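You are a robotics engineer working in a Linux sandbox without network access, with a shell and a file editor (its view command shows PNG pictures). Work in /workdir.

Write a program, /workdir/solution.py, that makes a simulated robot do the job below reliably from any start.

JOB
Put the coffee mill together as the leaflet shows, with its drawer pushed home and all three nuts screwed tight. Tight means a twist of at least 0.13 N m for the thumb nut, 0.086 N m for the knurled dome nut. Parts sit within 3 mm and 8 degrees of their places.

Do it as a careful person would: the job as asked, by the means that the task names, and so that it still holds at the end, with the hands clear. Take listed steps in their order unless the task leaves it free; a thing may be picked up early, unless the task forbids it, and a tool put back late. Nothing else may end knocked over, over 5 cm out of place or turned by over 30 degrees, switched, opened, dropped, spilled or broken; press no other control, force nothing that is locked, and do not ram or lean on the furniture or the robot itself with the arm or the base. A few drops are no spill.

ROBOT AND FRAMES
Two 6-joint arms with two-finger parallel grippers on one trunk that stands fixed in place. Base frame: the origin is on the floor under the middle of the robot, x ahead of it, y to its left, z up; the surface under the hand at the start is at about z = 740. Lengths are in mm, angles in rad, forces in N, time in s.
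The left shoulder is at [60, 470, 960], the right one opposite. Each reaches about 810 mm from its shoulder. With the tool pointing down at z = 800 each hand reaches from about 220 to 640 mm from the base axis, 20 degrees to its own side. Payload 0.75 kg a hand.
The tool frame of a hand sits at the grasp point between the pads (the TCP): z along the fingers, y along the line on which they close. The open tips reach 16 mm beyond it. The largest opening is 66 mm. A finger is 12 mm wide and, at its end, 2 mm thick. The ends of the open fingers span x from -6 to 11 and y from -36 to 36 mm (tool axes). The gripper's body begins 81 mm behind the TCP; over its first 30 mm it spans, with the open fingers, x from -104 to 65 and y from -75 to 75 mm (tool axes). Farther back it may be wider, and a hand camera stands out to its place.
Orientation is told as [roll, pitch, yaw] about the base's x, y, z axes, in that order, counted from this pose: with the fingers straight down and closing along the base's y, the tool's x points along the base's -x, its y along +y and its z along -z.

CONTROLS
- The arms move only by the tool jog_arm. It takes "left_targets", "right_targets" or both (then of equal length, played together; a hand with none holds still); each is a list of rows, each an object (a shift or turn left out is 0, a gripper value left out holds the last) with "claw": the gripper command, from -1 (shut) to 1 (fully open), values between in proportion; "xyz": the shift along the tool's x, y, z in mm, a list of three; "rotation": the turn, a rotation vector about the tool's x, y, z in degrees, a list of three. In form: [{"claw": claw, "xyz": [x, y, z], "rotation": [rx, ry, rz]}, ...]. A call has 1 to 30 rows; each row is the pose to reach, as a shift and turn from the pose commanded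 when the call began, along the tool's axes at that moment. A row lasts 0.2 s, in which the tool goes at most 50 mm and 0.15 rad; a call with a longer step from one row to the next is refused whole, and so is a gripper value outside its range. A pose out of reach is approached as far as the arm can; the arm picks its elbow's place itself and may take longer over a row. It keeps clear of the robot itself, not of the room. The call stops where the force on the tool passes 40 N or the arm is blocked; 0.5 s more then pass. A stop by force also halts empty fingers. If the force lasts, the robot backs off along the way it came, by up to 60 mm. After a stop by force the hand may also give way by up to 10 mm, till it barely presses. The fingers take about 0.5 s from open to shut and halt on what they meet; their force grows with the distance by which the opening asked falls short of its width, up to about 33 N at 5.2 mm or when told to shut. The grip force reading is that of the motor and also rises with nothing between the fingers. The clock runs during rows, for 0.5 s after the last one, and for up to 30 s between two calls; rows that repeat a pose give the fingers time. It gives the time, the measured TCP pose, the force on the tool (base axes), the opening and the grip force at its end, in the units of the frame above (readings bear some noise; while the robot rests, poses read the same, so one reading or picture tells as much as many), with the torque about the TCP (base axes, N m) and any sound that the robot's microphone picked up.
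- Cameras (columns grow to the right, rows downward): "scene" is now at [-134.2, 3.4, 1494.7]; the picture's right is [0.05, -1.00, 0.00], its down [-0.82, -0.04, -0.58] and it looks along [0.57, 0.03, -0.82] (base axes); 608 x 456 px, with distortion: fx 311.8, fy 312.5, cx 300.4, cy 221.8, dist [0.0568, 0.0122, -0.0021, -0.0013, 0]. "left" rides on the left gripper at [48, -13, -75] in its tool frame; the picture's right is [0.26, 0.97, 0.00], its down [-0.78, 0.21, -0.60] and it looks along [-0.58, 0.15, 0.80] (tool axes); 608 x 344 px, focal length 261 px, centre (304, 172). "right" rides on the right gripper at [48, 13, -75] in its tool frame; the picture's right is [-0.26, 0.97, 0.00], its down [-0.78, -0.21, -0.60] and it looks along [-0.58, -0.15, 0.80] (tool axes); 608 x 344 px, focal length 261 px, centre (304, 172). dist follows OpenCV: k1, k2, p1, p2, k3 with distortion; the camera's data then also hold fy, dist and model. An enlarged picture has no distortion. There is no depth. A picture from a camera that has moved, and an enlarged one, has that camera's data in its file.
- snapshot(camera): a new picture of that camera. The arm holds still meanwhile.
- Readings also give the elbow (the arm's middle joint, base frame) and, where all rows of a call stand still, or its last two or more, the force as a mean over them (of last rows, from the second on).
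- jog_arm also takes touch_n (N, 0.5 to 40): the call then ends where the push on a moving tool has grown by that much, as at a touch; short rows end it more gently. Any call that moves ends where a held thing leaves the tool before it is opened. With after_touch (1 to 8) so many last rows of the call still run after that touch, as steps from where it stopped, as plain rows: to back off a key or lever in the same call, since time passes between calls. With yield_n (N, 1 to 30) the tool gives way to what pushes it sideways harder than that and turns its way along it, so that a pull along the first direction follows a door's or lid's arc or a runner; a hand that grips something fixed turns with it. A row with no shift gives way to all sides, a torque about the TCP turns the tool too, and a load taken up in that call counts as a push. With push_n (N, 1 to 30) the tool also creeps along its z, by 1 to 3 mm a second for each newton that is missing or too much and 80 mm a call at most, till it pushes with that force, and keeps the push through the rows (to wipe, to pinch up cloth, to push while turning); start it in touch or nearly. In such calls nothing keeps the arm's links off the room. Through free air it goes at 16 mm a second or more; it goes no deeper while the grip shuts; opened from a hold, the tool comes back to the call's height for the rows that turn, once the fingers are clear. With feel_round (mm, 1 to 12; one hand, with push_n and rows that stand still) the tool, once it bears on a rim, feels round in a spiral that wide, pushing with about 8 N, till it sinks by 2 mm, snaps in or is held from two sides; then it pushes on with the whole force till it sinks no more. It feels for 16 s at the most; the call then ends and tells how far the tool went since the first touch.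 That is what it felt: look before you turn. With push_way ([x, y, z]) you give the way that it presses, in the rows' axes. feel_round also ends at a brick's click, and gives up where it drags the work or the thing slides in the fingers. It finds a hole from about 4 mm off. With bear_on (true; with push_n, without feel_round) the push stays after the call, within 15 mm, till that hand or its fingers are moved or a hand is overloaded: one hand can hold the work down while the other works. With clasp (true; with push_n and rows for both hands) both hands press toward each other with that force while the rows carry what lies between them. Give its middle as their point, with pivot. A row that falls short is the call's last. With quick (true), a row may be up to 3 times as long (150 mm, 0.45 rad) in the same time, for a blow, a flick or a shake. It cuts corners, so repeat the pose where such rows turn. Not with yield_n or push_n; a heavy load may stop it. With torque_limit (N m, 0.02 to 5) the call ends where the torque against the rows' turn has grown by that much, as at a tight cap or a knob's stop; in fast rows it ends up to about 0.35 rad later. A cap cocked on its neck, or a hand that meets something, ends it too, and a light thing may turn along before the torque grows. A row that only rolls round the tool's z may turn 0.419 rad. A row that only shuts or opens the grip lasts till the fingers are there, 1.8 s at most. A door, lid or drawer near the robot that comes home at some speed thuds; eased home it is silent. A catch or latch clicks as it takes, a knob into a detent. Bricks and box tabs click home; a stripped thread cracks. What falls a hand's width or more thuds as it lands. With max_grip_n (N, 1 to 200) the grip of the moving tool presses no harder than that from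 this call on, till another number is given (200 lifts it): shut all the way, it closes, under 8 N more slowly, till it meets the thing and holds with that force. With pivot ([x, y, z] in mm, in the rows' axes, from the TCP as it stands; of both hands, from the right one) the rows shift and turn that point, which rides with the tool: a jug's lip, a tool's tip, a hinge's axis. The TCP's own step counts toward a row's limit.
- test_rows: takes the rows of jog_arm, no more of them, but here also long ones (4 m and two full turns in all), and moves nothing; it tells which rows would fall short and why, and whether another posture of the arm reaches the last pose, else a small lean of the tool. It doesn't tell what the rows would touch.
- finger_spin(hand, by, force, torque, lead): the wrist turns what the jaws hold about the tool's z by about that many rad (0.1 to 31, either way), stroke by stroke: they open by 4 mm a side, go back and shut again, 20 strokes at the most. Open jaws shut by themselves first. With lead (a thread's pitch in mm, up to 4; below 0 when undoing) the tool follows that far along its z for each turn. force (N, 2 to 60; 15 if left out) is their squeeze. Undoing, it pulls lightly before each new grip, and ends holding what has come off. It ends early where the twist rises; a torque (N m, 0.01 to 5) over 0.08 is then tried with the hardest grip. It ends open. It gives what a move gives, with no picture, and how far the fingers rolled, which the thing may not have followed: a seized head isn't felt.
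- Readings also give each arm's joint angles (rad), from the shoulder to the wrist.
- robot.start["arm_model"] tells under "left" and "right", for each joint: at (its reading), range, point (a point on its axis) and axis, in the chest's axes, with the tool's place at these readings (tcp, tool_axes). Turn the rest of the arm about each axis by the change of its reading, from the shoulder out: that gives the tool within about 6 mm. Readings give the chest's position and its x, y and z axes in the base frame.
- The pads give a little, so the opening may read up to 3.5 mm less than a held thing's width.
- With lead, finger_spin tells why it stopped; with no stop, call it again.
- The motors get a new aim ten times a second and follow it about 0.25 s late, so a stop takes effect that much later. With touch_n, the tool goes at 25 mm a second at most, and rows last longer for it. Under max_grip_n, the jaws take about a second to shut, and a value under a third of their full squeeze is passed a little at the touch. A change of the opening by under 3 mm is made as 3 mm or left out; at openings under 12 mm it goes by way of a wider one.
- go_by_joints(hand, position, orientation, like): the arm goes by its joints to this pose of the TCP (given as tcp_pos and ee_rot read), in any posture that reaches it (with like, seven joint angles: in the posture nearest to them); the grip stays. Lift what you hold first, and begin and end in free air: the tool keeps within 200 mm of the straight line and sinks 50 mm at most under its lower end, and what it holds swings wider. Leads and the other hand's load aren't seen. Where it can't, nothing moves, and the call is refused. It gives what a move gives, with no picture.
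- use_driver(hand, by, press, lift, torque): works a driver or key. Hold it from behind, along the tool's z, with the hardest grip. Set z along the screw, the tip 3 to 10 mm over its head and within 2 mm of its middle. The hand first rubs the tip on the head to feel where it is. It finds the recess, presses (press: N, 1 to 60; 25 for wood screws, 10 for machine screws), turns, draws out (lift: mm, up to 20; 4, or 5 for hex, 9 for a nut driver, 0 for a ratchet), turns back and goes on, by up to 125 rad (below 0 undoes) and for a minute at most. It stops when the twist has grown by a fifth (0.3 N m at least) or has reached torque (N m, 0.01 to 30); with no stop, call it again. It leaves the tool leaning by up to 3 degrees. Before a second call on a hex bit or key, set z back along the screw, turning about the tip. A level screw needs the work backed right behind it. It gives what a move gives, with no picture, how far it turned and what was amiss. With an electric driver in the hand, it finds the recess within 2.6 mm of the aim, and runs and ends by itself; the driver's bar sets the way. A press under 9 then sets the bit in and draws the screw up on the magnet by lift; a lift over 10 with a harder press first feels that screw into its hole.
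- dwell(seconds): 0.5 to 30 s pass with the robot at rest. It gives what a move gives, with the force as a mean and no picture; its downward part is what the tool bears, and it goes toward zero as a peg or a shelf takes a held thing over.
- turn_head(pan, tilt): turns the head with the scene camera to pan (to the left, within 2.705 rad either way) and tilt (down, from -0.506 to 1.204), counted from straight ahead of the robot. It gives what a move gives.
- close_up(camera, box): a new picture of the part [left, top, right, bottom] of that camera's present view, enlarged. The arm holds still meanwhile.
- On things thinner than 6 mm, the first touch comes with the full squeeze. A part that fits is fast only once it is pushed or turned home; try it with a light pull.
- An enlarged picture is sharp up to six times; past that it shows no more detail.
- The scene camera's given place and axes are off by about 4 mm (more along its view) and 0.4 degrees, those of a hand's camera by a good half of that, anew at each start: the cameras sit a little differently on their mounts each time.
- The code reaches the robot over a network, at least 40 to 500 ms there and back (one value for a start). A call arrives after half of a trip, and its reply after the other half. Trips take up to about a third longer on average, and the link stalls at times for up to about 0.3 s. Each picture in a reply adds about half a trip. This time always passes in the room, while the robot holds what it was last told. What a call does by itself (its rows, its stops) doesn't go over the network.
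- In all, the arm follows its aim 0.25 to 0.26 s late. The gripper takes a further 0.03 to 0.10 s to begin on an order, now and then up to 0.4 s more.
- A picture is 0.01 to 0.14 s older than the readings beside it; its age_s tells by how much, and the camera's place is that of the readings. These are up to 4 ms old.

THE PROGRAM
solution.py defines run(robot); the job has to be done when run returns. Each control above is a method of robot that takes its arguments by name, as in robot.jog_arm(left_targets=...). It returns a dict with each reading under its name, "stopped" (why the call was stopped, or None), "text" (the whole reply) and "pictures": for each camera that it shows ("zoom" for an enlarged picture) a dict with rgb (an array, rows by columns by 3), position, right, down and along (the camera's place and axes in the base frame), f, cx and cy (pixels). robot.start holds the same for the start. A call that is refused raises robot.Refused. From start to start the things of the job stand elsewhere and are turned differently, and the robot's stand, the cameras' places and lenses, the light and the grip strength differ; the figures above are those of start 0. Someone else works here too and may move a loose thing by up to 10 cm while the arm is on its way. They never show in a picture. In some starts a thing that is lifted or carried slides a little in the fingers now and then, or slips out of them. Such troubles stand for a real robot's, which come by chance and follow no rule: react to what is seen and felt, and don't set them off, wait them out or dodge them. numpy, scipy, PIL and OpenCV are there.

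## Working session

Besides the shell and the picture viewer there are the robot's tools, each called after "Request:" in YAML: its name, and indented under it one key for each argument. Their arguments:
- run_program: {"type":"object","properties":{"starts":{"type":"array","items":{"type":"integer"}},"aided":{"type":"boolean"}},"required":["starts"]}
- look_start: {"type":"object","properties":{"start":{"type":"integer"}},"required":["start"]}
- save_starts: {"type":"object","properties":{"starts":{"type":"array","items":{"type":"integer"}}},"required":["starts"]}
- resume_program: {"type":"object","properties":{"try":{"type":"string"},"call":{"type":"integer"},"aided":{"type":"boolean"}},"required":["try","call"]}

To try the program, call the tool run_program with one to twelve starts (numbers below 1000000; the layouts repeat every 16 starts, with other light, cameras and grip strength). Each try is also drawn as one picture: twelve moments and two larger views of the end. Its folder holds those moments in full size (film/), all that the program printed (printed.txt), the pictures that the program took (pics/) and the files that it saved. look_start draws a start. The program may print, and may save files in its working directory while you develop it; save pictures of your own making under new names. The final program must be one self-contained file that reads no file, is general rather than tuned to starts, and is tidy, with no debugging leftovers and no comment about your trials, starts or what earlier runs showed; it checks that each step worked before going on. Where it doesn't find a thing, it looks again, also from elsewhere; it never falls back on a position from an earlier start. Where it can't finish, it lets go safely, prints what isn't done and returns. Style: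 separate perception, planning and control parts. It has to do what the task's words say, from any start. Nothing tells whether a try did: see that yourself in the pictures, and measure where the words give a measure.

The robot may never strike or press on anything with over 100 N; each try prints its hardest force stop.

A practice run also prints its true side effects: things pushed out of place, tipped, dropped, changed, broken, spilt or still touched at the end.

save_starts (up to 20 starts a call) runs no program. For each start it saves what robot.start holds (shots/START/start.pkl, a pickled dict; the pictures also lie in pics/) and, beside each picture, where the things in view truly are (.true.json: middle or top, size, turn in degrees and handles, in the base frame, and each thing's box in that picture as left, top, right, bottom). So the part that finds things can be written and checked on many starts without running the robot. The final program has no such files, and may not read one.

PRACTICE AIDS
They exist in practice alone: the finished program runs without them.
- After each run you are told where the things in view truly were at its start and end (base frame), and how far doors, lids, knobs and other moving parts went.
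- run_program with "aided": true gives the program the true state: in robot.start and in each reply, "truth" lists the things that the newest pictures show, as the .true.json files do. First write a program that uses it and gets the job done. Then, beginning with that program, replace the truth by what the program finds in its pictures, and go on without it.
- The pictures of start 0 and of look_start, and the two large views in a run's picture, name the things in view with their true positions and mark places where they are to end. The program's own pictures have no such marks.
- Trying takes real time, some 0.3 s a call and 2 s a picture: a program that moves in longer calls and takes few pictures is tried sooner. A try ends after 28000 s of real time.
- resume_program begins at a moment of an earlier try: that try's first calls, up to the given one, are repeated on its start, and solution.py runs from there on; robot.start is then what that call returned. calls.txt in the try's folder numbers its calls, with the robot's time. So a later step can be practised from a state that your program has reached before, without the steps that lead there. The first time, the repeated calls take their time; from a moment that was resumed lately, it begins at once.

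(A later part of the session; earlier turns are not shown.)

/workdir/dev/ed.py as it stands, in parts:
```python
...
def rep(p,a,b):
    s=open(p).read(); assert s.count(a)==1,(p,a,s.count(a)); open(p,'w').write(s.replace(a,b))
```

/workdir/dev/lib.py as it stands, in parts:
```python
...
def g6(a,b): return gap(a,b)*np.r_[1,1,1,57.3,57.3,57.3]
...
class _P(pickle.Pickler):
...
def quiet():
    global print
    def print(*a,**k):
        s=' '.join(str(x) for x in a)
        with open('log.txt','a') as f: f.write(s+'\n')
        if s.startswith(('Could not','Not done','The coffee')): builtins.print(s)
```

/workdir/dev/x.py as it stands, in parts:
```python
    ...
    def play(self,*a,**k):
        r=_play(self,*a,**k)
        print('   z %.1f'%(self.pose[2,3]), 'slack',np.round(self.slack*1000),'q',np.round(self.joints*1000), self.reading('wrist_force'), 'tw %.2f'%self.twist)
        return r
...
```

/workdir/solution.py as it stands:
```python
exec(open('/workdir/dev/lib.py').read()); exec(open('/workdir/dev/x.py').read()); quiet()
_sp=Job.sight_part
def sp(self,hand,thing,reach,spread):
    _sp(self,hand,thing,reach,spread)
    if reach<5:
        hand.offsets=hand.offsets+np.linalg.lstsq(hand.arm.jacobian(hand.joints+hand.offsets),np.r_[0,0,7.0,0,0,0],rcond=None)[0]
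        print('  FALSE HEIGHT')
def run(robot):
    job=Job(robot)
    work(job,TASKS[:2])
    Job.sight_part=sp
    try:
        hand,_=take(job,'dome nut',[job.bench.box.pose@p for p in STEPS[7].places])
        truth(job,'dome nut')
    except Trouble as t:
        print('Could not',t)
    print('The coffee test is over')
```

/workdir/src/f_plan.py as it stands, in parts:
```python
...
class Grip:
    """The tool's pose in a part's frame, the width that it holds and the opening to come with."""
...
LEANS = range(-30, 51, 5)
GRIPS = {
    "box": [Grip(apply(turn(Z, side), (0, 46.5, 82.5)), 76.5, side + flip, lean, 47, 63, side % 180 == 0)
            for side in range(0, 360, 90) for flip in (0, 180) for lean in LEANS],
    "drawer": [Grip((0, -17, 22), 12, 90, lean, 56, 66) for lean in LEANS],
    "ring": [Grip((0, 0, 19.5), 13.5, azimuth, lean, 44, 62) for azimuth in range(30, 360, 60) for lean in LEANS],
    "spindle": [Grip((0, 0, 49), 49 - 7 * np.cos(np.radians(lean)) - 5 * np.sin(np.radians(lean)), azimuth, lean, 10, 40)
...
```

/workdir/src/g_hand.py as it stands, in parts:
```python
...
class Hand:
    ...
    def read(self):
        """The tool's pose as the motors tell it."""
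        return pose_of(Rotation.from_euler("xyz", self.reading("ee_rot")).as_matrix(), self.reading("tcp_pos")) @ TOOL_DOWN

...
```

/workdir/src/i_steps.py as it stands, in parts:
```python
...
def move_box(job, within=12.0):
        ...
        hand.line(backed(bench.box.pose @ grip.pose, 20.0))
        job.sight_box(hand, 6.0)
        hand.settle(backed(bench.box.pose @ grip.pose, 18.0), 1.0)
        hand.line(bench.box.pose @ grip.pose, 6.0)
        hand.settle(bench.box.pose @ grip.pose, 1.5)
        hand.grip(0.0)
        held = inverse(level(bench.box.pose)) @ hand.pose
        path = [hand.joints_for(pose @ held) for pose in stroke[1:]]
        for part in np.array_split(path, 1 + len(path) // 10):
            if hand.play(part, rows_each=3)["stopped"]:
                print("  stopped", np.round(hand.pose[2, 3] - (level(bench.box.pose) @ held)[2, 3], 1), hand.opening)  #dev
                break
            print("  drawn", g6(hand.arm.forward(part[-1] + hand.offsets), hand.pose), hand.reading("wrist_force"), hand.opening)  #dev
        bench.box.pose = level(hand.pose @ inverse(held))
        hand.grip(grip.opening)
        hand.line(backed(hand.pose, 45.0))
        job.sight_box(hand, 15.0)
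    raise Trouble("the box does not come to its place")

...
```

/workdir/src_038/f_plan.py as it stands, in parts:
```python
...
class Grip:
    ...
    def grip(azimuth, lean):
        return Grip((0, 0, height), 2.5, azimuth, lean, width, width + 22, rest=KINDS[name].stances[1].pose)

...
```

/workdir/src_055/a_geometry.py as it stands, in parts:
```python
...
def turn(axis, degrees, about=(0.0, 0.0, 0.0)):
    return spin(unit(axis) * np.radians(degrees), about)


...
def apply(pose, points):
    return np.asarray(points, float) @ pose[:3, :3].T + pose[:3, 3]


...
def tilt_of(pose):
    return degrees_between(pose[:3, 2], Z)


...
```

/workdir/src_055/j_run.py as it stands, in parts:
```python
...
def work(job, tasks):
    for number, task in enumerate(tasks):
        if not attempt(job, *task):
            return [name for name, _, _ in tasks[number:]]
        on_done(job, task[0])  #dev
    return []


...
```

Request:
run_program:
  starts: [43,75,91,123,139,155,171,187,203,219,235,251]
  aided: true

```text
start 43: the program ran to its end; ended at 151 s after 73 calls; force stops 0; side effects: mill top is still touched; picture: runs/058_start43/film.png
truly, at the start (base frame, mm): coffee mill box middle [566.0, 5.0, 791.0], turned 82.0 degrees; mill drawer middle [432.0, 261.0, 769.0], turned -48.0 degrees; ring burr middle [567.0, 301.0, 760.0], turned -86.0 degrees; burr spindle middle [626.0, 151.0, 804.0], turned -91.0 degrees; mill hopper middle [605.0, -205.0, 776.0], turned -90.0 degrees; mill crank middle [408.0, -300.0, 765.0], turned 55.0 degrees; thumb nut middle [534.0, -148.0, 758.0], turned 108.0 degrees; thumb nut middle [600.0, -331.0, 748.0], turned 16.0 degrees; knurled dome nut middle [546.0, -337.0, 750.0], turned 88.0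 degrees; burr board middle [557.0, 198.0, 752.0], turned -91.0 degrees
truly, at the end (base frame, mm): coffee mill box middle [299.0, -79.0, 791.0], turned -179.0 degrees; mill drawer middle [432.0, 261.0, 769.0], turned -48.0 degrees; ring burr middle [567.0, 301.0, 760.0], turned -86.0 degrees; burr spindle middle [626.0, 151.0, 804.0], turned -91.0 degrees; mill hopper middle [605.0, -205.0, 776.0], turned -90.0 degrees; mill crank middle [408.0, -300.0, 765.0], turned 55.0 degrees; thumb nut middle [534.0, -148.0, 758.0], turned 108.0 degrees; thumb nut middle [600.0, -331.0, 748.0], turned 16.0 degrees; knurled dome nut middle [547.0, -337.0, 775.0], turned 88.0 degrees; hopper board middle [545.0, -205.0, 745.0], turned -90.0 degrees; coffee mill leaflet middle [820.0, 20.0, 873.0], turned -89.0 degrees
Could not bring the box within reach: the box is not where it was.
The coffee test is over

start 75: the program ran to its end; ended at 134 s after 70 calls; force stops 0; side effects: mill top is still touched; picture: runs/058_start75/film.png
truly, at the start (base frame, mm): coffee mill box middle [566.0, 5.0, 791.0], turned 82.0 degrees; mill drawer middle [432.0, 261.0, 769.0], turned -48.0 degrees; ring burr middle [567.0, 301.0, 760.0], turned -86.0 degrees; burr spindle middle [626.0, 151.0, 804.0], turned -91.0 degrees; mill hopper middle [605.0, -205.0, 776.0], turned -90.0 degrees; mill crank middle [408.0, -300.0, 765.0], turned 55.0 degrees; thumb nut middle [534.0, -148.0, 758.0], turned 108.0 degrees; thumb nut middle [600.0, -331.0, 748.0], turned 16.0 degrees; knurled dome nut middle [546.0, -337.0, 750.0], turned 88.0 degrees; burr board middle [557.0, 198.0, 752.0], turned -91.0 degrees; hopper board middle [545.0, -205.0, 745.0],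 turned -90.0 degrees
truly, at the end (base frame, mm): coffee mill box middle [305.0, -77.0, 791.0], turned 179.0 degrees; mill drawer middle [432.0, 261.0, 769.0], turned -48.0 degrees; ring burr middle [567.0, 301.0, 760.0], turned -86.0 degrees; burr spindle middle [626.0, 151.0, 804.0], turned -91.0 degrees; mill hopper middle [605.0, -205.0, 776.0], turned -90.0 degrees; mill crank middle [408.0, -300.0, 765.0], turned 55.0 degrees; thumb nut middle [534.0, -148.0, 758.0], turned 108.0 degrees; thumb nut middle [600.0, -331.0, 748.0], turned 16.0 degrees; knurled dome nut middle [549.0, -335.0, 776.0], turned 84.0 degrees; hopper board middle [545.0, -205.0, 745.0], turned -90.0 degrees; coffee mill leaflet middle [820.0, 20.0, 873.0], turned -89.0 degrees
The coffee test is over

start 91: the program ran to its end; ended at 100 s after 46 calls; force stops 0; side effects: mill top is still touched; picture: runs/058_start91/film.png
truly, at the start (base frame, mm): coffee mill box middle [566.0, 5.0, 791.0], turned 82.0 degrees; mill drawer middle [432.0, 261.0, 769.0], turned -48.0 degrees; ring burr middle [567.0, 301.0, 760.0], turned -86.0 degrees; burr spindle middle [626.0, 151.0, 804.0], turned -91.0 degrees; mill hopper middle [605.0, -205.0, 776.0], turned -90.0 degrees; mill crank middle [408.0, -300.0, 765.0], turned 55.0 degrees; thumb nut middle [534.0, -148.0, 758.0], turned 108.0 degrees; thumb nut middle [600.0, -331.0, 748.0], turned 16.0 degrees; knurled dome nut middle [546.0, -337.0, 750.0], turned 88.0 degrees; burr board middle [557.0, 198.0, 752.0], turned -91.0 degrees
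truly, at the end (base frame, mm): coffee mill box middle [302.0, -72.0, 791.0], turned 177.0 degrees; mill drawer middle [432.0, 261.0, 769.0], turned -48.0 degrees; ring burr middle [567.0, 301.0, 760.0], turned -86.0 degrees; burr spindle middle [626.0, 151.0, 804.0], turned -91.0 degrees; mill hopper middle [605.0, -205.0, 776.0], turned -90.0 degrees; mill crank middle [408.0, -300.0, 765.0], turned 55.0 degrees; thumb nut middle [534.0, -148.0, 758.0], turned 108.0 degrees; thumb nut middle [600.0, -331.0, 748.0], turned 16.0 degrees; knurled dome nut middle [547.0, -336.0, 774.0], turned 85.0 degrees; hopper board middle [545.0, -205.0, 745.0], turned -90.0 degrees; coffee mill leaflet middle [820.0, 20.0, 873.0], turned -89.0 degrees
The coffee test is over

start 123: the program ran to its end; ended at 138 s after 72 calls; force stops 0; side effects: mill top is still touched; picture: runs/058_start123/film.png
truly, at the start (base frame, mm): coffee mill box middle [566.0, 5.0, 791.0], turned 82.0 degrees; mill drawer middle [432.0, 261.0, 769.0], turned -48.0 degrees; ring burr middle [567.0, 301.0, 760.0], turned -86.0 degrees; burr spindle middle [626.0, 151.0, 804.0], turned -91.0 degrees; mill hopper middle [605.0, -205.0, 776.0], turned -90.0 degrees; mill crank middle [408.0, -300.0, 765.0], turned 55.0 degrees; thumb nut middle [534.0, -148.0, 758.0], turned 108.0 degrees; thumb nut middle [600.0, -331.0, 748.0], turned 16.0 degrees; knurled dome nut middle [546.0, -337.0, 750.0], turned 88.0 degrees; burr board middle [557.0, 198.0, 752.0], turned -91.0 degrees
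truly, at the end (base frame, mm): coffee mill box middle [306.0, -75.0, 791.0], turned 179.0 degrees; mill drawer middle [432.0, 261.0, 769.0], turned -48.0 degrees; ring burr middle [567.0, 301.0, 760.0], turned -86.0 degrees; burr spindle middle [626.0, 151.0, 804.0], turned -91.0 degrees; mill hopper middle [605.0, -205.0, 776.0], turned -90.0 degrees; mill crank middle [408.0, -300.0, 765.0], turned 55.0 degrees; thumb nut middle [534.0, -148.0, 758.0], turned 108.0 degrees; thumb nut middle [600.0, -331.0, 748.0], turned 16.0 degrees; knurled dome nut middle [549.0, -336.0, 776.0], turned 84.0 degrees; hopper board middle [545.0, -205.0, 745.0], turned -90.0 degrees; coffee mill leaflet middle [820.0, 20.0, 873.0], turned -89.0 degrees
The coffee test is over

start 139: the program ran to its end; ended at 186 s after 88 calls; force stops 0; side effects: mill top is still touched; picture: runs/058_start139/film.png
truly, at the start (base frame, mm): coffee mill box middle [566.0, 5.0, 791.0], turned 82.0 degrees; mill drawer middle [432.0, 261.0, 769.0], turned -48.0 degrees; ring burr middle [567.0, 301.0, 760.0], turned -86.0 degrees; burr spindle middle [626.0, 151.0, 804.0], turned -91.0 degrees; mill hopper middle [605.0, -205.0, 776.0], turned -90.0 degrees; mill crank middle [408.0, -300.0, 765.0], turned 55.0 degrees; thumb nut middle [534.0, -148.0, 758.0], turned 108.0 degrees; thumb nut middle [600.0, -331.0, 748.0], turned 16.0 degrees; knurled dome nut middle [546.0, -337.0, 750.0], turned 88.0 degrees; burr board middle [557.0, 198.0, 752.0], turned -91.0 degrees; hopper board middle [545.0, -205.0, 745.0], turned -90.0 degrees
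truly, at the end (base frame, mm): coffee mill box middle [303.0, -79.0, 791.0], turned 178.0 degrees; mill drawer middle [432.0, 261.0, 769.0], turned -48.0 degrees; ring burr middle [567.0, 301.0, 760.0], turned -86.0 degrees; burr spindle middle [626.0, 151.0, 804.0], turned -91.0 degrees; mill hopper middle [605.0, -205.0, 776.0], turned -90.0 degrees; mill crank middle [408.0, -300.0, 765.0], turned 55.0 degrees; thumb nut middle [534.0, -148.0, 758.0], turned 108.0 degrees; thumb nut middle [600.0, -331.0, 748.0], turned 16.0 degrees; knurled dome nut middle [551.0, -335.0, 778.0], turned 88.0 degrees; hopper board middle [545.0, -205.0, 745.0], turned -90.0 degrees; coffee mill leaflet middle [820.0, 20.0, 873.0], turned -89.0 degrees
Could not bring the box within reach: the box is not where it was.
The coffee test is over

start 155: the program ran to its end; ended at 100 s after 49 calls; force stops 0; side effects: mill top is still touched; picture: runs/058_start155/film.png
truly, at the start (base frame, mm): coffee mill box middle [566.0, 5.0, 791.0], turned 82.0 degrees; mill drawer middle [432.0, 261.0, 769.0], turned -48.0 degrees; ring burr middle [567.0, 301.0, 760.0], turned -86.0 degrees; burr spindle middle [626.0, 151.0, 804.0], turned -91.0 degrees; mill hopper middle [605.0, -205.0, 776.0], turned -90.0 degrees; mill crank middle [408.0, -300.0, 765.0], turned 55.0 degrees; thumb nut middle [534.0, -148.0, 758.0], turned 108.0 degrees; thumb nut middle [600.0, -331.0, 748.0], turned 16.0 degrees; knurled dome nut middle [546.0, -337.0, 750.0], turned 88.0 degrees; hopper board middle [545.0, -205.0, 745.0], turned -90.0 degrees; burr board middle [557.0, 198.0, 752.0], turned -91.0 degrees
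truly, at the end (base frame, mm): coffee mill box middle [301.0, -76.0, 791.0], turned 180.0 degrees; mill drawer middle [432.0, 261.0, 769.0], turned -48.0 degrees; ring burr middle [567.0, 301.0, 760.0], turned -86.0 degrees; burr spindle middle [626.0, 151.0, 804.0], turned -91.0 degrees; mill hopper middle [605.0, -205.0, 776.0], turned -90.0 degrees; mill crank middle [408.0, -300.0, 765.0], turned 55.0 degrees; thumb nut middle [534.0, -148.0, 758.0], turned 108.0 degrees; thumb nut middle [600.0, -331.0, 748.0], turned 16.0 degrees; knurled dome nut middle [548.0, -337.0, 777.0], turned 88.0 degrees; hopper board middle [545.0, -205.0, 745.0], turned -90.0 degrees; coffee mill leaflet middle [820.0, 20.0, 873.0], turned -89.0 degrees
The coffee test is over

start 171: the program ran to its end; ended at 101 s after 48 calls; force stops 0; side effects: mill top is still touched; picture: runs/058_start171/film.png
truly, at the start (base frame, mm): coffee mill box middle [566.0, 6.0, 791.0], turned 82.0 degrees; mill drawer middle [432.0, 261.0, 769.0], turned -48.0 degrees; ring burr middle [567.0, 301.0, 760.0], turned -86.0 degrees; burr spindle middle [626.0, 151.0, 804.0], turned -91.0 degrees; mill hopper middle [605.0, -205.0, 776.0], turned -90.0 degrees; mill crank middle [408.0, -299.0, 765.0], turned 55.0 degrees; thumb nut middle [534.0, -148.0, 758.0], turned 108.0 degrees; thumb nut middle [600.0, -331.0, 748.0], turned 17.0 degrees; knurled dome nut middle [546.0, -337.0, 750.0], turned 88.0 degrees; hopper board middle [545.0, -205.0, 745.0], turned -90.0 degrees; burr board middle [557.0, 198.0, 752.0], turned -91.0 degrees
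truly, at the end (base frame, mm): coffee mill box middle [300.0, -78.0, 791.0], turned 180.0 degrees; mill drawer middle [432.0, 261.0, 769.0], turned -48.0 degrees; ring burr middle [567.0, 301.0, 760.0], turned -86.0 degrees; burr spindle middle [626.0, 151.0, 804.0], turned -91.0 degrees; mill hopper middle [605.0, -205.0, 776.0], turned -90.0 degrees; mill crank middle [408.0, -299.0, 765.0], turned 55.0 degrees; thumb nut middle [534.0, -148.0, 758.0], turned 108.0 degrees; knurled dome nut middle [549.0, -337.0, 776.0], turned 86.0 degrees; hopper board middle [545.0, -205.0, 745.0], turned -90.0 degrees; coffee mill leaflet middle [820.0, 20.0, 873.0], turned -89.0 degrees
The coffee test is over

start 187: the program ran to its end; ended at 154 s after 71 calls; force stops 0; side effects: mill top is still touched; picture: runs/058_start187/film.png
truly, at the start (base frame, mm): coffee mill box middle [566.0, 5.0, 791.0], turned 82.0 degrees; mill drawer middle [432.0, 261.0, 769.0], turned -48.0 degrees; ring burr middle [567.0, 301.0, 760.0], turned -86.0 degrees; burr spindle middle [626.0, 151.0, 804.0], turned -91.0 degrees; mill hopper middle [605.0, -205.0, 776.0], turned -90.0 degrees; mill crank middle [408.0, -300.0, 765.0], turned 55.0 degrees; thumb nut middle [534.0, -148.0, 758.0], turned 108.0 degrees; thumb nut middle [600.0, -331.0, 748.0], turned 16.0 degrees; knurled dome nut middle [546.0, -337.0, 750.0], turned 88.0 degrees; burr board middle [557.0, 198.0, 752.0], turned -91.0 degrees; hopper board middle [545.0, -205.0, 745.0], turned -90.0 degrees
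truly, at the end (base frame, mm): coffee mill box middle [299.0, -79.0, 791.0], turned 180.0 degrees; mill drawer middle [432.0, 261.0, 769.0], turned -48.0 degrees; ring burr middle [567.0, 301.0, 760.0], turned -86.0 degrees; burr spindle middle [626.0, 151.0, 804.0], turned -91.0 degrees; mill hopper middle [605.0, -205.0, 776.0], turned -90.0 degrees; mill crank middle [408.0, -300.0, 765.0], turned 55.0 degrees; thumb nut middle [534.0, -148.0, 758.0], turned 108.0 degrees; thumb nut middle [600.0, -331.0, 748.0], turned 16.0 degrees; knurled dome nut middle [552.0, -336.0, 778.0], turned 88.0 degrees; hopper board middle [545.0, -205.0, 745.0], turned -90.0 degrees; coffee mill leaflet middle [820.0, 20.0, 873.0], turned -89.0 degrees
The coffee test is over

start 203: the program ran to its end; ended at 138 s after 61 calls; force stops 0; side effects: mill top is still touched; picture: runs/058_start203/film.png
truly, at the start (base frame, mm): coffee mill box middle [566.0, 6.0, 791.0], turned 82.0 degrees; mill drawer middle [432.0, 261.0, 769.0], turned -48.0 degrees; ring burr middle [567.0, 301.0, 760.0], turned -86.0 degrees; burr spindle middle [626.0, 151.0, 804.0], turned -91.0 degrees; mill hopper middle [605.0, -205.0, 776.0], turned -90.0 degrees; mill crank middle [408.0, -299.0, 765.0], turned 55.0 degrees; thumb nut middle [534.0, -148.0, 758.0], turned 108.0 degrees; thumb nut middle [600.0, -331.0, 748.0], turned 17.0 degrees; knurled dome nut middle [546.0, -337.0, 750.0], turned 88.0 degrees; burr board middle [557.0, 198.0, 752.0], turned -91.0 degrees
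truly, at the end (base frame, mm): coffee mill box middle [296.0, -79.0, 791.0], turned 179.0 degrees; mill drawer middle [432.0, 261.0, 769.0], turned -48.0 degrees; ring burr middle [567.0, 301.0, 760.0], turned -86.0 degrees; burr spindle middle [626.0, 151.0, 804.0], turned -91.0 degrees; mill hopper middle [605.0, -205.0, 776.0], turned -90.0 degrees; mill crank middle [408.0, -299.0, 765.0], turned 55.0 degrees; thumb nut middle [534.0, -148.0, 758.0], turned 108.0 degrees; thumb nut middle [600.0, -331.0, 748.0], turned 17.0 degrees; knurled dome nut middle [546.0, -337.0, 776.0], turned 88.0 degrees; hopper board middle [545.0, -205.0, 745.0], turned -90.0 degrees; coffee mill leaflet middle [820.0, 20.0, 873.0], turned -89.0 degrees
The coffee test is over

start 219: the program ran to its end; ended at 111 s after 59 calls; force stops 0; side effects: mill top is still touched; picture: runs/058_start219/film.png
truly, at the start (base frame, mm): coffee mill box middle [566.0, 5.0, 791.0], turned 82.0 degrees; mill drawer middle [432.0, 261.0, 769.0], turned -48.0 degrees; ring burr middle [567.0, 301.0, 760.0], turned -86.0 degrees; burr spindle middle [626.0, 151.0, 804.0], turned -91.0 degrees; mill hopper middle [605.0, -205.0, 776.0], turned -90.0 degrees; mill crank middle [408.0, -300.0, 765.0], turned 55.0 degrees; thumb nut middle [534.0, -148.0, 758.0], turned 108.0 degrees; thumb nut middle [600.0, -331.0, 748.0], turned 16.0 degrees; knurled dome nut middle [546.0, -337.0, 750.0], turned 88.0 degrees; hopper board middle [545.0, -205.0, 745.0], turned -90.0 degrees; burr board middle [557.0, 198.0, 752.0], turned -91.0 degrees
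truly, at the end (base frame, mm): coffee mill box middle [299.0, -75.0, 791.0], turned 178.0 degrees; mill drawer middle [432.0, 261.0, 769.0], turned -48.0 degrees; ring burr middle [567.0, 301.0, 760.0], turned -86.0 degrees; burr spindle middle [626.0, 151.0, 804.0], turned -91.0 degrees; mill hopper middle [605.0, -205.0, 776.0], turned -90.0 degrees; mill crank middle [408.0, -300.0, 765.0], turned 55.0 degrees; thumb nut middle [534.0, -148.0, 758.0], turned 108.0 degrees; thumb nut middle [600.0, -331.0, 748.0], turned 16.0 degrees; knurled dome nut middle [547.0, -338.0, 775.0], turned 80.0 degrees; hopper board middle [545.0, -205.0, 745.0], turned -90.0 degrees; coffee mill leaflet middle [820.0, 20.0, 873.0], turned -89.0 degrees
The coffee test is over

start 235: the program ran to its end; ended at 139 s after 73 calls; force stops 0; side effects: mill top is still touched; picture: runs/058_start235/film.png
truly, at the start (base frame, mm): coffee mill box middle [566.0, 6.0, 791.0], turned 82.0 degrees; mill drawer middle [432.0, 261.0, 769.0], turned -48.0 degrees; ring burr middle [567.0, 301.0, 760.0], turned -86.0 degrees; burr spindle middle [626.0, 151.0, 804.0], turned -91.0 degrees; mill hopper middle [605.0, -205.0, 776.0], turned -90.0 degrees; mill crank middle [408.0, -299.0, 765.0], turned 55.0 degrees; thumb nut middle [534.0, -148.0, 758.0], turned 108.0 degrees; thumb nut middle [600.0, -331.0, 748.0], turned 17.0 degrees; knurled dome nut middle [546.0, -337.0, 750.0], turned 88.0 degrees; hopper board middle [545.0, -205.0, 745.0], turned -90.0 degrees; burr board middle [557.0, 198.0, 752.0], turned -91.0 degrees
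truly, at the end (base frame, mm): coffee mill box middle [300.0, -78.0, 791.0], turned 180.0 degrees; mill drawer middle [432.0, 261.0, 769.0], turned -48.0 degrees; ring burr middle [567.0, 301.0, 760.0], turned -86.0 degrees; burr spindle middle [626.0, 151.0, 804.0], turned -91.0 degrees; mill hopper middle [605.0, -205.0, 776.0], turned -90.0 degrees; mill crank middle [408.0, -299.0, 765.0], turned 55.0 degrees; thumb nut middle [534.0, -148.0, 758.0], turned 108.0 degrees; thumb nut middle [600.0, -331.0, 748.0], turned 17.0 degrees; knurled dome nut middle [551.0, -335.0, 778.0], turned 88.0 degrees; hopper board middle [545.0, -205.0, 745.0], turned -90.0 degrees; coffee mill leaflet middle [820.0, 20.0, 873.0], turned -89.0 degrees
Could not bring the box within reach: the box is not where it was.
The coffee test is over

start 251: the program ran to its end; ended at 100 s after 49 calls; force stops 0; side effects: mill top is still touched; picture: runs/058_start251/film.png
truly, at the start (base frame, mm): coffee mill box middle [566.0, 5.0, 791.0], turned 82.0 degrees; mill drawer middle [432.0, 261.0, 769.0], turned -48.0 degrees; ring burr middle [567.0, 301.0, 760.0], turned -86.0 degrees; burr spindle middle [626.0, 151.0, 804.0], turned -91.0 degrees; mill hopper middle [605.0, -205.0, 776.0], turned -90.0 degrees; mill crank middle [408.0, -300.0, 765.0], turned 55.0 degrees; thumb nut middle [534.0, -148.0, 758.0], turned 108.0 degrees; thumb nut middle [600.0, -331.0, 748.0], turned 16.0 degrees; knurled dome nut middle [546.0, -337.0, 750.0], turned 88.0 degrees; hopper board middle [545.0, -205.0, 745.0], turned -90.0 degrees
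truly, at the end (base frame, mm): coffee mill box middle [304.0, -77.0, 791.0], turned 177.0 degrees; mill drawer middle [432.0, 261.0, 769.0], turned -48.0 degrees; ring burr middle [567.0, 301.0, 760.0], turned -86.0 degrees; burr spindle middle [626.0, 151.0, 804.0], turned -91.0 degrees; mill hopper middle [605.0, -205.0, 776.0], turned -90.0 degrees; mill crank middle [408.0, -300.0, 765.0], turned 55.0 degrees; thumb nut middle [534.0, -148.0, 758.0], turned 108.0 degrees; thumb nut middle [600.0, -331.0, 748.0], turned 16.0 degrees; knurled dome nut middle [548.0, -337.0, 776.0], turned 79.0 degrees; hopper board middle [545.0, -205.0, 745.0], turned -90.0 degrees; coffee mill leaflet middle [820.0, 20.0, 873.0], turned -89.0 degrees
The coffee test is over
```

```bash
cd /workdir && for s in 43 75 91 123 139 155 171 187 203 219 235 251; do echo "== $s"; awk '/DONE find/{f=1;next} /DONE bring/{exit} f' runs/058_start$s/log.txt | grep "drawn\|stopped\|Could\|box 0" | sed 's/jog_arm stopped in//; s/: the held.*//' | cut -c1-110 | grep -v "^  \[[0-9]*\] box 0.[678]" | head -9; done; grep -h -A1 "BEARS" runs/058_start*/log.txt | grep -v "^--" | paste - - | cut -c1-120
```

```text
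== 43
  drawn [ 6.73 -5.82  0.08 -0.42 -0.37 -0.51] [14.  10.3 -7.8] 48.6
  drawn [-0.86  0.63 -0.17  0.07  0.18  0.25] [  9.9   9.7 -10.4] 48.6
  drawn [-9.97  3.56  1.56 -0.07  0.05  0.71] [-7.8 -5.9 -0.1] 48.6
  STOP 34  row 21 (right hand)
  stopped 11.6 0.0
  [8] box 0.13 n229 [ 1.2 14.5 -2.4 -0.7 -0.5 -1.5]
Could not bring the box within reach: the box is not where it was.
  drawn [-4.42  2.39  0.19  0.49 -0.2  -0.39] [ 3.1 13.  -5.2] 47.2
== 75
  STOP 26  row 6 (right hand)
  stopped 8.8 0.0
  drawn [ 8.62 -7.03  0.16 -0.09 -0.08 -0.86] [12.5  9.5 -5.8] 48.5
  drawn [-4.22  0.85  0.3  -0.27  0.27  0.52] [ 8.   8.6 -8.4] 48.5
  STOP 39  row 13 (right hand)
  stopped 9.7 0.0
  drawn [-3.58 -1.27 -0.75  0.18  0.34 -1.  ] [-6.3 14.5  2.3] 47.2
  drawn [ 1.    1.16 -1.92  0.28  0.25 -0.19] [-5.7 20.   2.5] 47.2
== 91
  drawn [ 8.39 -7.22  0.18 -0.37 -0.22 -0.54] [13.8  9.5 -6.5] 48.7
  drawn [-4.44  1.18 -0.16 -0.33 -0.1   1.03] [ 9.5 10.5 -9.6] 48.7
  drawn [-6.44  3.05  1.65 -0.06  0.53 -0.47] [-7.9 -7.6  0.1] 48.7
  drawn [-1.94  6.68  6.77  1.28  0.42 -0.33] [-10.4  -6.7   6.3] 45.4
== 123
  STOP 27  row 5 (right hand)
  stopped 6.4 0.0
  drawn [ 8.46 -6.75 -0.34 -0.42 -0.   -1.07] [13.  10.5 -8.8] 48.5
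  drawn [-4.65  0.88 -0.71 -0.33  0.11  0.38] [  8.8   9.6 -10.7] 48.5
  STOP 41  row 18 (right hand)
  stopped 9.1 0.0
  drawn [-2.85  0.41 -0.47  0.28  0.1  -0.98] [-4.8 14.2  2.7] 47.2
  drawn [ 1.68  2.14 -1.78  0.35  0.12 -0.26] [-7.6 22.3  1.5] 47.2
== 139
  STOP 30  row 14 (right hand)
  stopped 9.2 0.0
  [8] box 0.16 n262 [ 13.8 -10.4   7.1   0.5  -1.4   2.8]
Could not bring the box within reach: the box is not where it was.
  drawn [ 6.97 -3.82  0.14 -0.15 -0.08 -0.89] [ 9.5 10.3 -8.4] 48.7
  drawn [-5.87  3.84  2.92  0.25  0.    0.2 ] [-6.  -5.  -0.9] 48.4
  STOP 53  row 9 (right hand)
  stopped 11.5 0.0
  drawn [ 0.71 -1.71 -0.79  0.13  0.03 -0.67] [-7.6 22.3 -0.6] 47.1
== 155
  drawn [ 5.93 -6.54  0.11 -0.27 -0.49 -0.78] [13.9 10.5 -8. ] 48.7
  drawn [-1.83  1.72  0.67  0.04  0.21  0.5 ] [  8.6  10.  -10.8] 48.7
  drawn [-7.71  3.99  0.79  0.12  0.19 -0.17] [-9.6 -7.1 -0.1] 48.7
  drawn [ 0.04  3.76  1.57  0.43  0.21 -0.34] [-12.8  -7.4   1.3] 48.7
== 171
  drawn [ 6.93 -6.4  -0.25 -0.53 -0.18 -0.54] [12.9 10.5 -7.1] 48.6
  drawn [-3.94 -1.18 -0.59 -0.46  0.09  0.32] [ 9.   9.7 -9.8] 48.6
  drawn [-9.17  4.24  1.34 -0.08  0.53  0.74] [-9.5 -8.   0.9] 48.6
  drawn [-3.01  4.03  1.52  0.31  0.17 -0.1 ] [-12.   -7.    0.5] 48.4
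== 187
  drawn [ 7.85 -7.81  0.36 -0.33  0.07 -0.87] [13.2  9.2 -5.7] 49.0
  drawn [-2.86  1.33  0.59 -0.38  0.32  0.18] [ 8.3  9.2 -9.4] 48.6
  drawn [-8.66  3.7   1.71  0.25  0.15  0.12] [-7.9 -7.   1.2] 48.6
  STOP 36  row 16 (right hand)
  stopped 10.8 0.0
  drawn [-4.98  2.7   0.06  0.64 -0.25  0.16] [ 3.1 12.1 -0.9] 47.2
== 203
  drawn [ 8.6  -5.33  0.1  -0.42 -0.18 -1.28] [13.5  9.4 -8.3] 48.6
  drawn [-3.39 -0.35  0.29 -0.19  0.27  0.27] [  8.9  10.4 -11.3] 48.3
  drawn [-4.34  3.99  2.08  0.42  0.15  0.  ] [-7.7 -6.9 -1.1] 48.3
  STOP 29  row 17 (right hand)
  stopped 11.4 0.0
  drawn [-5.27  3.11  0.04  0.14  0.1   0.36] [ 2.9 11.9 -5.6] 47.1
== 219
  drawn [ 7.46 -6.19  0.11 -0.36 -0.12 -1.13] [12.4  8.4 -8.9] 48.3
  drawn [-3.41  2.11  0.69  0.22  0.15  0.63] [ 8.7 10.2 -9.2] 48.3
  drawn [-1.97  2.32  2.96  0.23 -0.17 -0.59] [-6.4 -6.2 -0.1] 47.9
  STOP 29  row 7 (right hand)
  stopped 11.5 0.0
  drawn [-4.33  3.4  -0.09  0.04  0.35 -0.29] [ 6.1 12.7 -6.7] 47.2
== 235
  drawn [ 7.03 -6.94 -0.05 -0.43 -0.62 -0.35] [12.5 11.7 -7.5] 48.3
  STOP 31  row 9 (right hand)
  stopped 9.0 0.0
  [8] box 0.21 n245 [12.2 -6.5 -0.3  0.   0.  -2. ]
Could not bring the box within reach: the box is not where it was.
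  drawn [10.65 -5.8  -0.31 -0.08 -0.34 -1.5 ] [ 9.7 12.  -6.3] 47.2
  drawn [-12.72   7.19  -0.22   0.06   0.3    1.03] [ 5.6 13.2 -7.7] 47.2
  drawn [-2.75  2.81  0.43  0.53  0.51 -0.61] [-9.7 -4.9 -0.7] 47.2
== 251
  drawn [ 7.77 -7.05  0.03 -0.34  0.42 -0.57] [12.4  8.7 -8.2] 48.4
  drawn [-6.    2.01 -0.29 -0.44  0.04  0.24] [  7.7   9.8 -11.5] 48.4
  drawn [-2.06  2.15  0.99  0.19 -0.08 -0.05] [-6.1 -5.7 -0.2] 48.4
  drawn [ 0.77  3.45  1.69  0.51 -0.45 -0.64] [-8.  -7.5  0.2] 48.2
  BEARS 66 	  opening 19.5 [ 1.6   1.35  5.97  0.16 -0.29  0.34] 33.5
  BEARS 82 	  opening 21.1 [ 1.9   0.27  4.94 -0.15 -0.54 -0.25] 23.9
  BEARS 43 	  opening 20.6 [ 1.88  1.62  6.74 -0.19 -0.53  0.45] 23.9
  BEARS 42 	  opening 19.6 [ 4.25  0.62  5.24  0.21 -0.61  0.01] 33.3
  BEARS 65 	  opening 20.9 [ 2.2   2.87  8.7   0.26 -0.78 -0.02] 27.6
  BEARS 55 	  opening 20.5 [ 2.4   2.92  7.33  0.29 -1.03  0.27] 25.0
  BEARS 53 	  opening 19.6 [ 2.23  0.82  6.34  0.08 -0.63 -0.05] 33.1
  BEARS 67 	  opening 20.0 [ 2.    2.02  4.77  0.03 -0.57  0.73] 31.6
  BEARS 43 	  opening 19.6 [ 2.02 -0.89  4.11 -0.   -0.52 -0.39] 32.6
  BEARS 67 	  opening 20.5 [ 1.93  1.94  5.79  0.04 -0.53  0.34] 25.3
  BEARS 64 	  opening 19.6 [ 0.5   0.71  5.03  0.02 -0.36  0.28] 33.0
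  BEARS 40 	  opening 19.6 [ 1.8   0.94  5.39 -0.08 -0.24  0.38] 31.6
```

```bash
cd /workdir && cat > /tmp/e.py <<'EOF'
exec(open('dev/ed.py').read())
rep('src/f_plan.py', '''    "box": [Grip(apply(turn(Z, side), (0, 46.5, 82.5)), 76.5, side + flip, lean, 47, 63, side % 180 == 0)
            for side in range(0, 360, 90) for flip in (0, 180) for lean in LEANS],
''', '''    "box": [Grip(apply(turn(Z, side), (way * lean / 10, 46.5, 82.5)), 76.5, side + flip, lean, 47, 63, side % 180 == 0)
            for side in range(0, 360, 90) for flip, way in ((0, 1), (180, -1)) for lean in LEANS],
''')
rep('src/i_steps.py', '''        for part in np.array_split(path, 1 + len(path) // 10):
            if hand.play(part, rows_each=3)["stopped"]:
''', '''        print("  box gripped", grip.cost, round(tilt_of(hand.pose @ TOOL_DOWN)), hand.opening, g6(bench.box.pose @ grip.pose, hand.pose))  #dev
        for part in np.array_split(path, 1 + len(path) // 20):
            if hand.play(part)["stopped"]:
''')
EOF
python3 /tmp/e.py; cat > /tmp/t.py <<'EOF'
exec(open('/workdir/dev/lib.py').read())
names=[(s,f,l) for s in range(0,360,90) for f in (0,180) for l in LEANS]
for (s,f,l),g in zip(names,GRIPS['box']):
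    if s not in (0,90) or l not in (-30,-20,0,20,35,50): continue
    pts=[]
    for d in np.arange(0,30,0.1):
        for x in (-1.3-17.7/50*d, 8.7+9.8/50*d):
            pts.append(apply(turn(Z,-s)@g.pose,[x,0,16-d]))
    pts=np.array(pts); low=pts[pts[:,2]<LID_Z]
    print(s,f,l,np.round([low[:,0].min(),low[:,0].max(),low[:,2].min()],1),end=' | ')
EOF
python3 /tmp/t.py; cat > dev/box.py <<'EOF'
exec(open('/workdir/dev/lib.py').read()); exec(open('/workdir/dev/x.py').read()); quiet()
def run(robot):
    work(Job(robot),TASKS[:2])
EOF
cp dev/box.py solution.py
```

```text
0 0 -30 [-10.4   8.7  77.1] | 0 0 -20 [-9.4  7.5 76.9] | 0 0 0 [-8.   7.1 76.5] | 0 0 20 [-8.2  7.1 76.1] | 0 0 35 [-10.    8.8  75.8] | 0 0 50 [-15.2  10.   75.6] | 0 180 -30 [-8.7 10.4 77.1] | 0 180 -20 [-7.5  9.4 76.9] | 0 180 0 [-7.1  8.  76.5] | 0 180 20 [-7.1  8.2 76.1] | 0 180 35 [-8.8 10.  75.8] | 0 180 50 [-10.   15.2  75.6] | 90 0 -30 [-10.4   8.7  77.1] | 90 0 -20 [-9.4  7.5 76.9] | 90 0 0 [-8.   7.1 76.5] | 90 0 20 [-8.2  7.1 76.1] | 90 0 35 [-10.    8.8  75.8] | 90 0 50 [-15.2  10.   75.6] | 90 180 -30 [-8.7 10.4 77.1] | 90 180 -20 [-7.5  9.4 76.9] | 90 180 0 [-7.1  8.  76.5] | 90 180 20 [-7.1  8.2 76.1] | 90 180 35 [-8.8 10.  75.8] | 90 180 50 [-10.   15.2  75.6] | 
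```

```bash
cd /workdir; ls; cat dev/box.py; cat build.py; diff -r src src_055
```

```text
__pycache__
build.py
dev
mont.py
pics
runs
shots
solution.py
solution_048.py
solution_053.py
solution_055.py
src
src_035
src_037
src_038
src_047
src_053
src_055
start0
exec(open('/workdir/dev/lib.py').read()); exec(open('/workdir/dev/x.py').read()); quiet()
def run(robot):
    work(Job(robot),TASKS[:2])
"""python3 build.py [OUT]: joins src/*.py into one file without the #dev lines."""
import glob, sys
text = "\n".join(open(f).read() for f in sorted(glob.glob("/workdir/src/*.py")))
text = "".join(line for line in text.splitlines(True) if not line.rstrip().endswith("#dev"))
compile(text, "solution", "exec")
open(sys.argv[1] if len(sys.argv) > 1 else "/workdir/solution.py", "w").write(text)
diff -r src/f_plan.py src_055/f_plan.py
106d105
< # A part is fitted with one of its GRIPS. SPARE_GRIPS only serve to put it down where or how one of those can take it.
109,110c108,109
<     "box": [Grip(apply(turn(Z, side), (way * lean / 10, 46.5, 82.5)), 76.5, side + flip, lean, 47, 63, side % 180 == 0)
<             for side in range(0, 360, 90) for flip, way in ((0, 1), (180, -1)) for lean in LEANS],
---
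>     "box": [Grip(apply(turn(Z, side), (0, 46.5, 82.5)), 76.5, side + flip, lean, 47, 63, side % 180 == 0)
>             for side in range(0, 360, 90) for flip in (0, 180) for lean in LEANS],
116c115
<                for side in (90, 270) for off in (-30, -15, 0, 15, 30) for lean in LEANS if lean <= 30],
---
>                for side in (90, 270) for off in (-30, -15, 0, 15, 30) for lean in LEANS if abs(off) + lean <= 60],
123,124d121
<     "hopper": [Grip((0, 0, 46.5), 37, side + off, lean, 22, 42, (off / 15) ** 2)
<                for side in (90, 270) for off in (-15, 0, 15) for lean in LEANS if 30 < lean <= 60 - abs(off)],
diff -r src/g_hand.py src_055/g_hand.py
33d32
< BEARING_N = 12.0
176,177c175
<         """Brings a point that rides with the tool to its place, and the tool nearly to its axes.
<         A hand that bears on something on its way down eases off instead."""
---
>         """Brings a point that rides with the tool to its place, and the tool nearly to its axes."""
181,185d178
<             print("  settle", np.round(miss[:3], 1), self.reading("wrist_force"))  #dev
<             if miss[2] < 0.0 and self.reading("wrist_force")[2] > BEARING_N:
<                 print("  BEARS", self.link.count, self.look() and "")  #dev
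<                 self.line(raised(self.pose, 2.5))
<                 break
205,210c198,200
<     def grip(self, opening):
<         """Opens or shuts the fingers to so many mm, and tells the opening that they come to. Halted fingers are told again."""
<         for _ in range(2):
<             if not self.link.call("jog_arm", **{f"{self.name}_targets": [{"claw": claw_for(opening)}]})["stopped"]:
<                 break
<             self.slack = np.zeros(6)
---
>     def grip(self, opening, **options):
>         """Opens or shuts the fingers to so many mm, and tells the opening that they come to."""
>         self.link.call("jog_arm", **{f"{self.name}_targets": [{"claw": claw_for(opening)}]}, **options)
diff -r src/i_steps.py src_055/i_steps.py
61d60
<         print("  box gripped", grip.cost, round(tilt_of(hand.pose @ TOOL_DOWN)), hand.opening, g6(bench.box.pose @ grip.pose, hand.pose))  #dev
64d62
<                 print("  stopped", np.round(hand.pose[2, 3] - (level(bench.box.pose) @ held)[2, 3], 1), hand.opening)  #dev
66d63
<             print("  drawn", g6(hand.arm.forward(part[-1] + hand.offsets), hand.pose), hand.reading("wrist_force"), hand.opening)  #dev
207c204
<     """Turns the crank to the side that the leaflet shows. It trails the fingers a little, so they turn a degree farther."""
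---
>     """Turns the crank to the side that the leaflet shows."""
213c210
<             crank.pose = turn(Z, screwing.turn_spindle(angle + np.sign(angle))) @ crank.pose
---
>             crank.pose = turn(Z, screwing.turn_spindle(angle)) @ crank.pose
```

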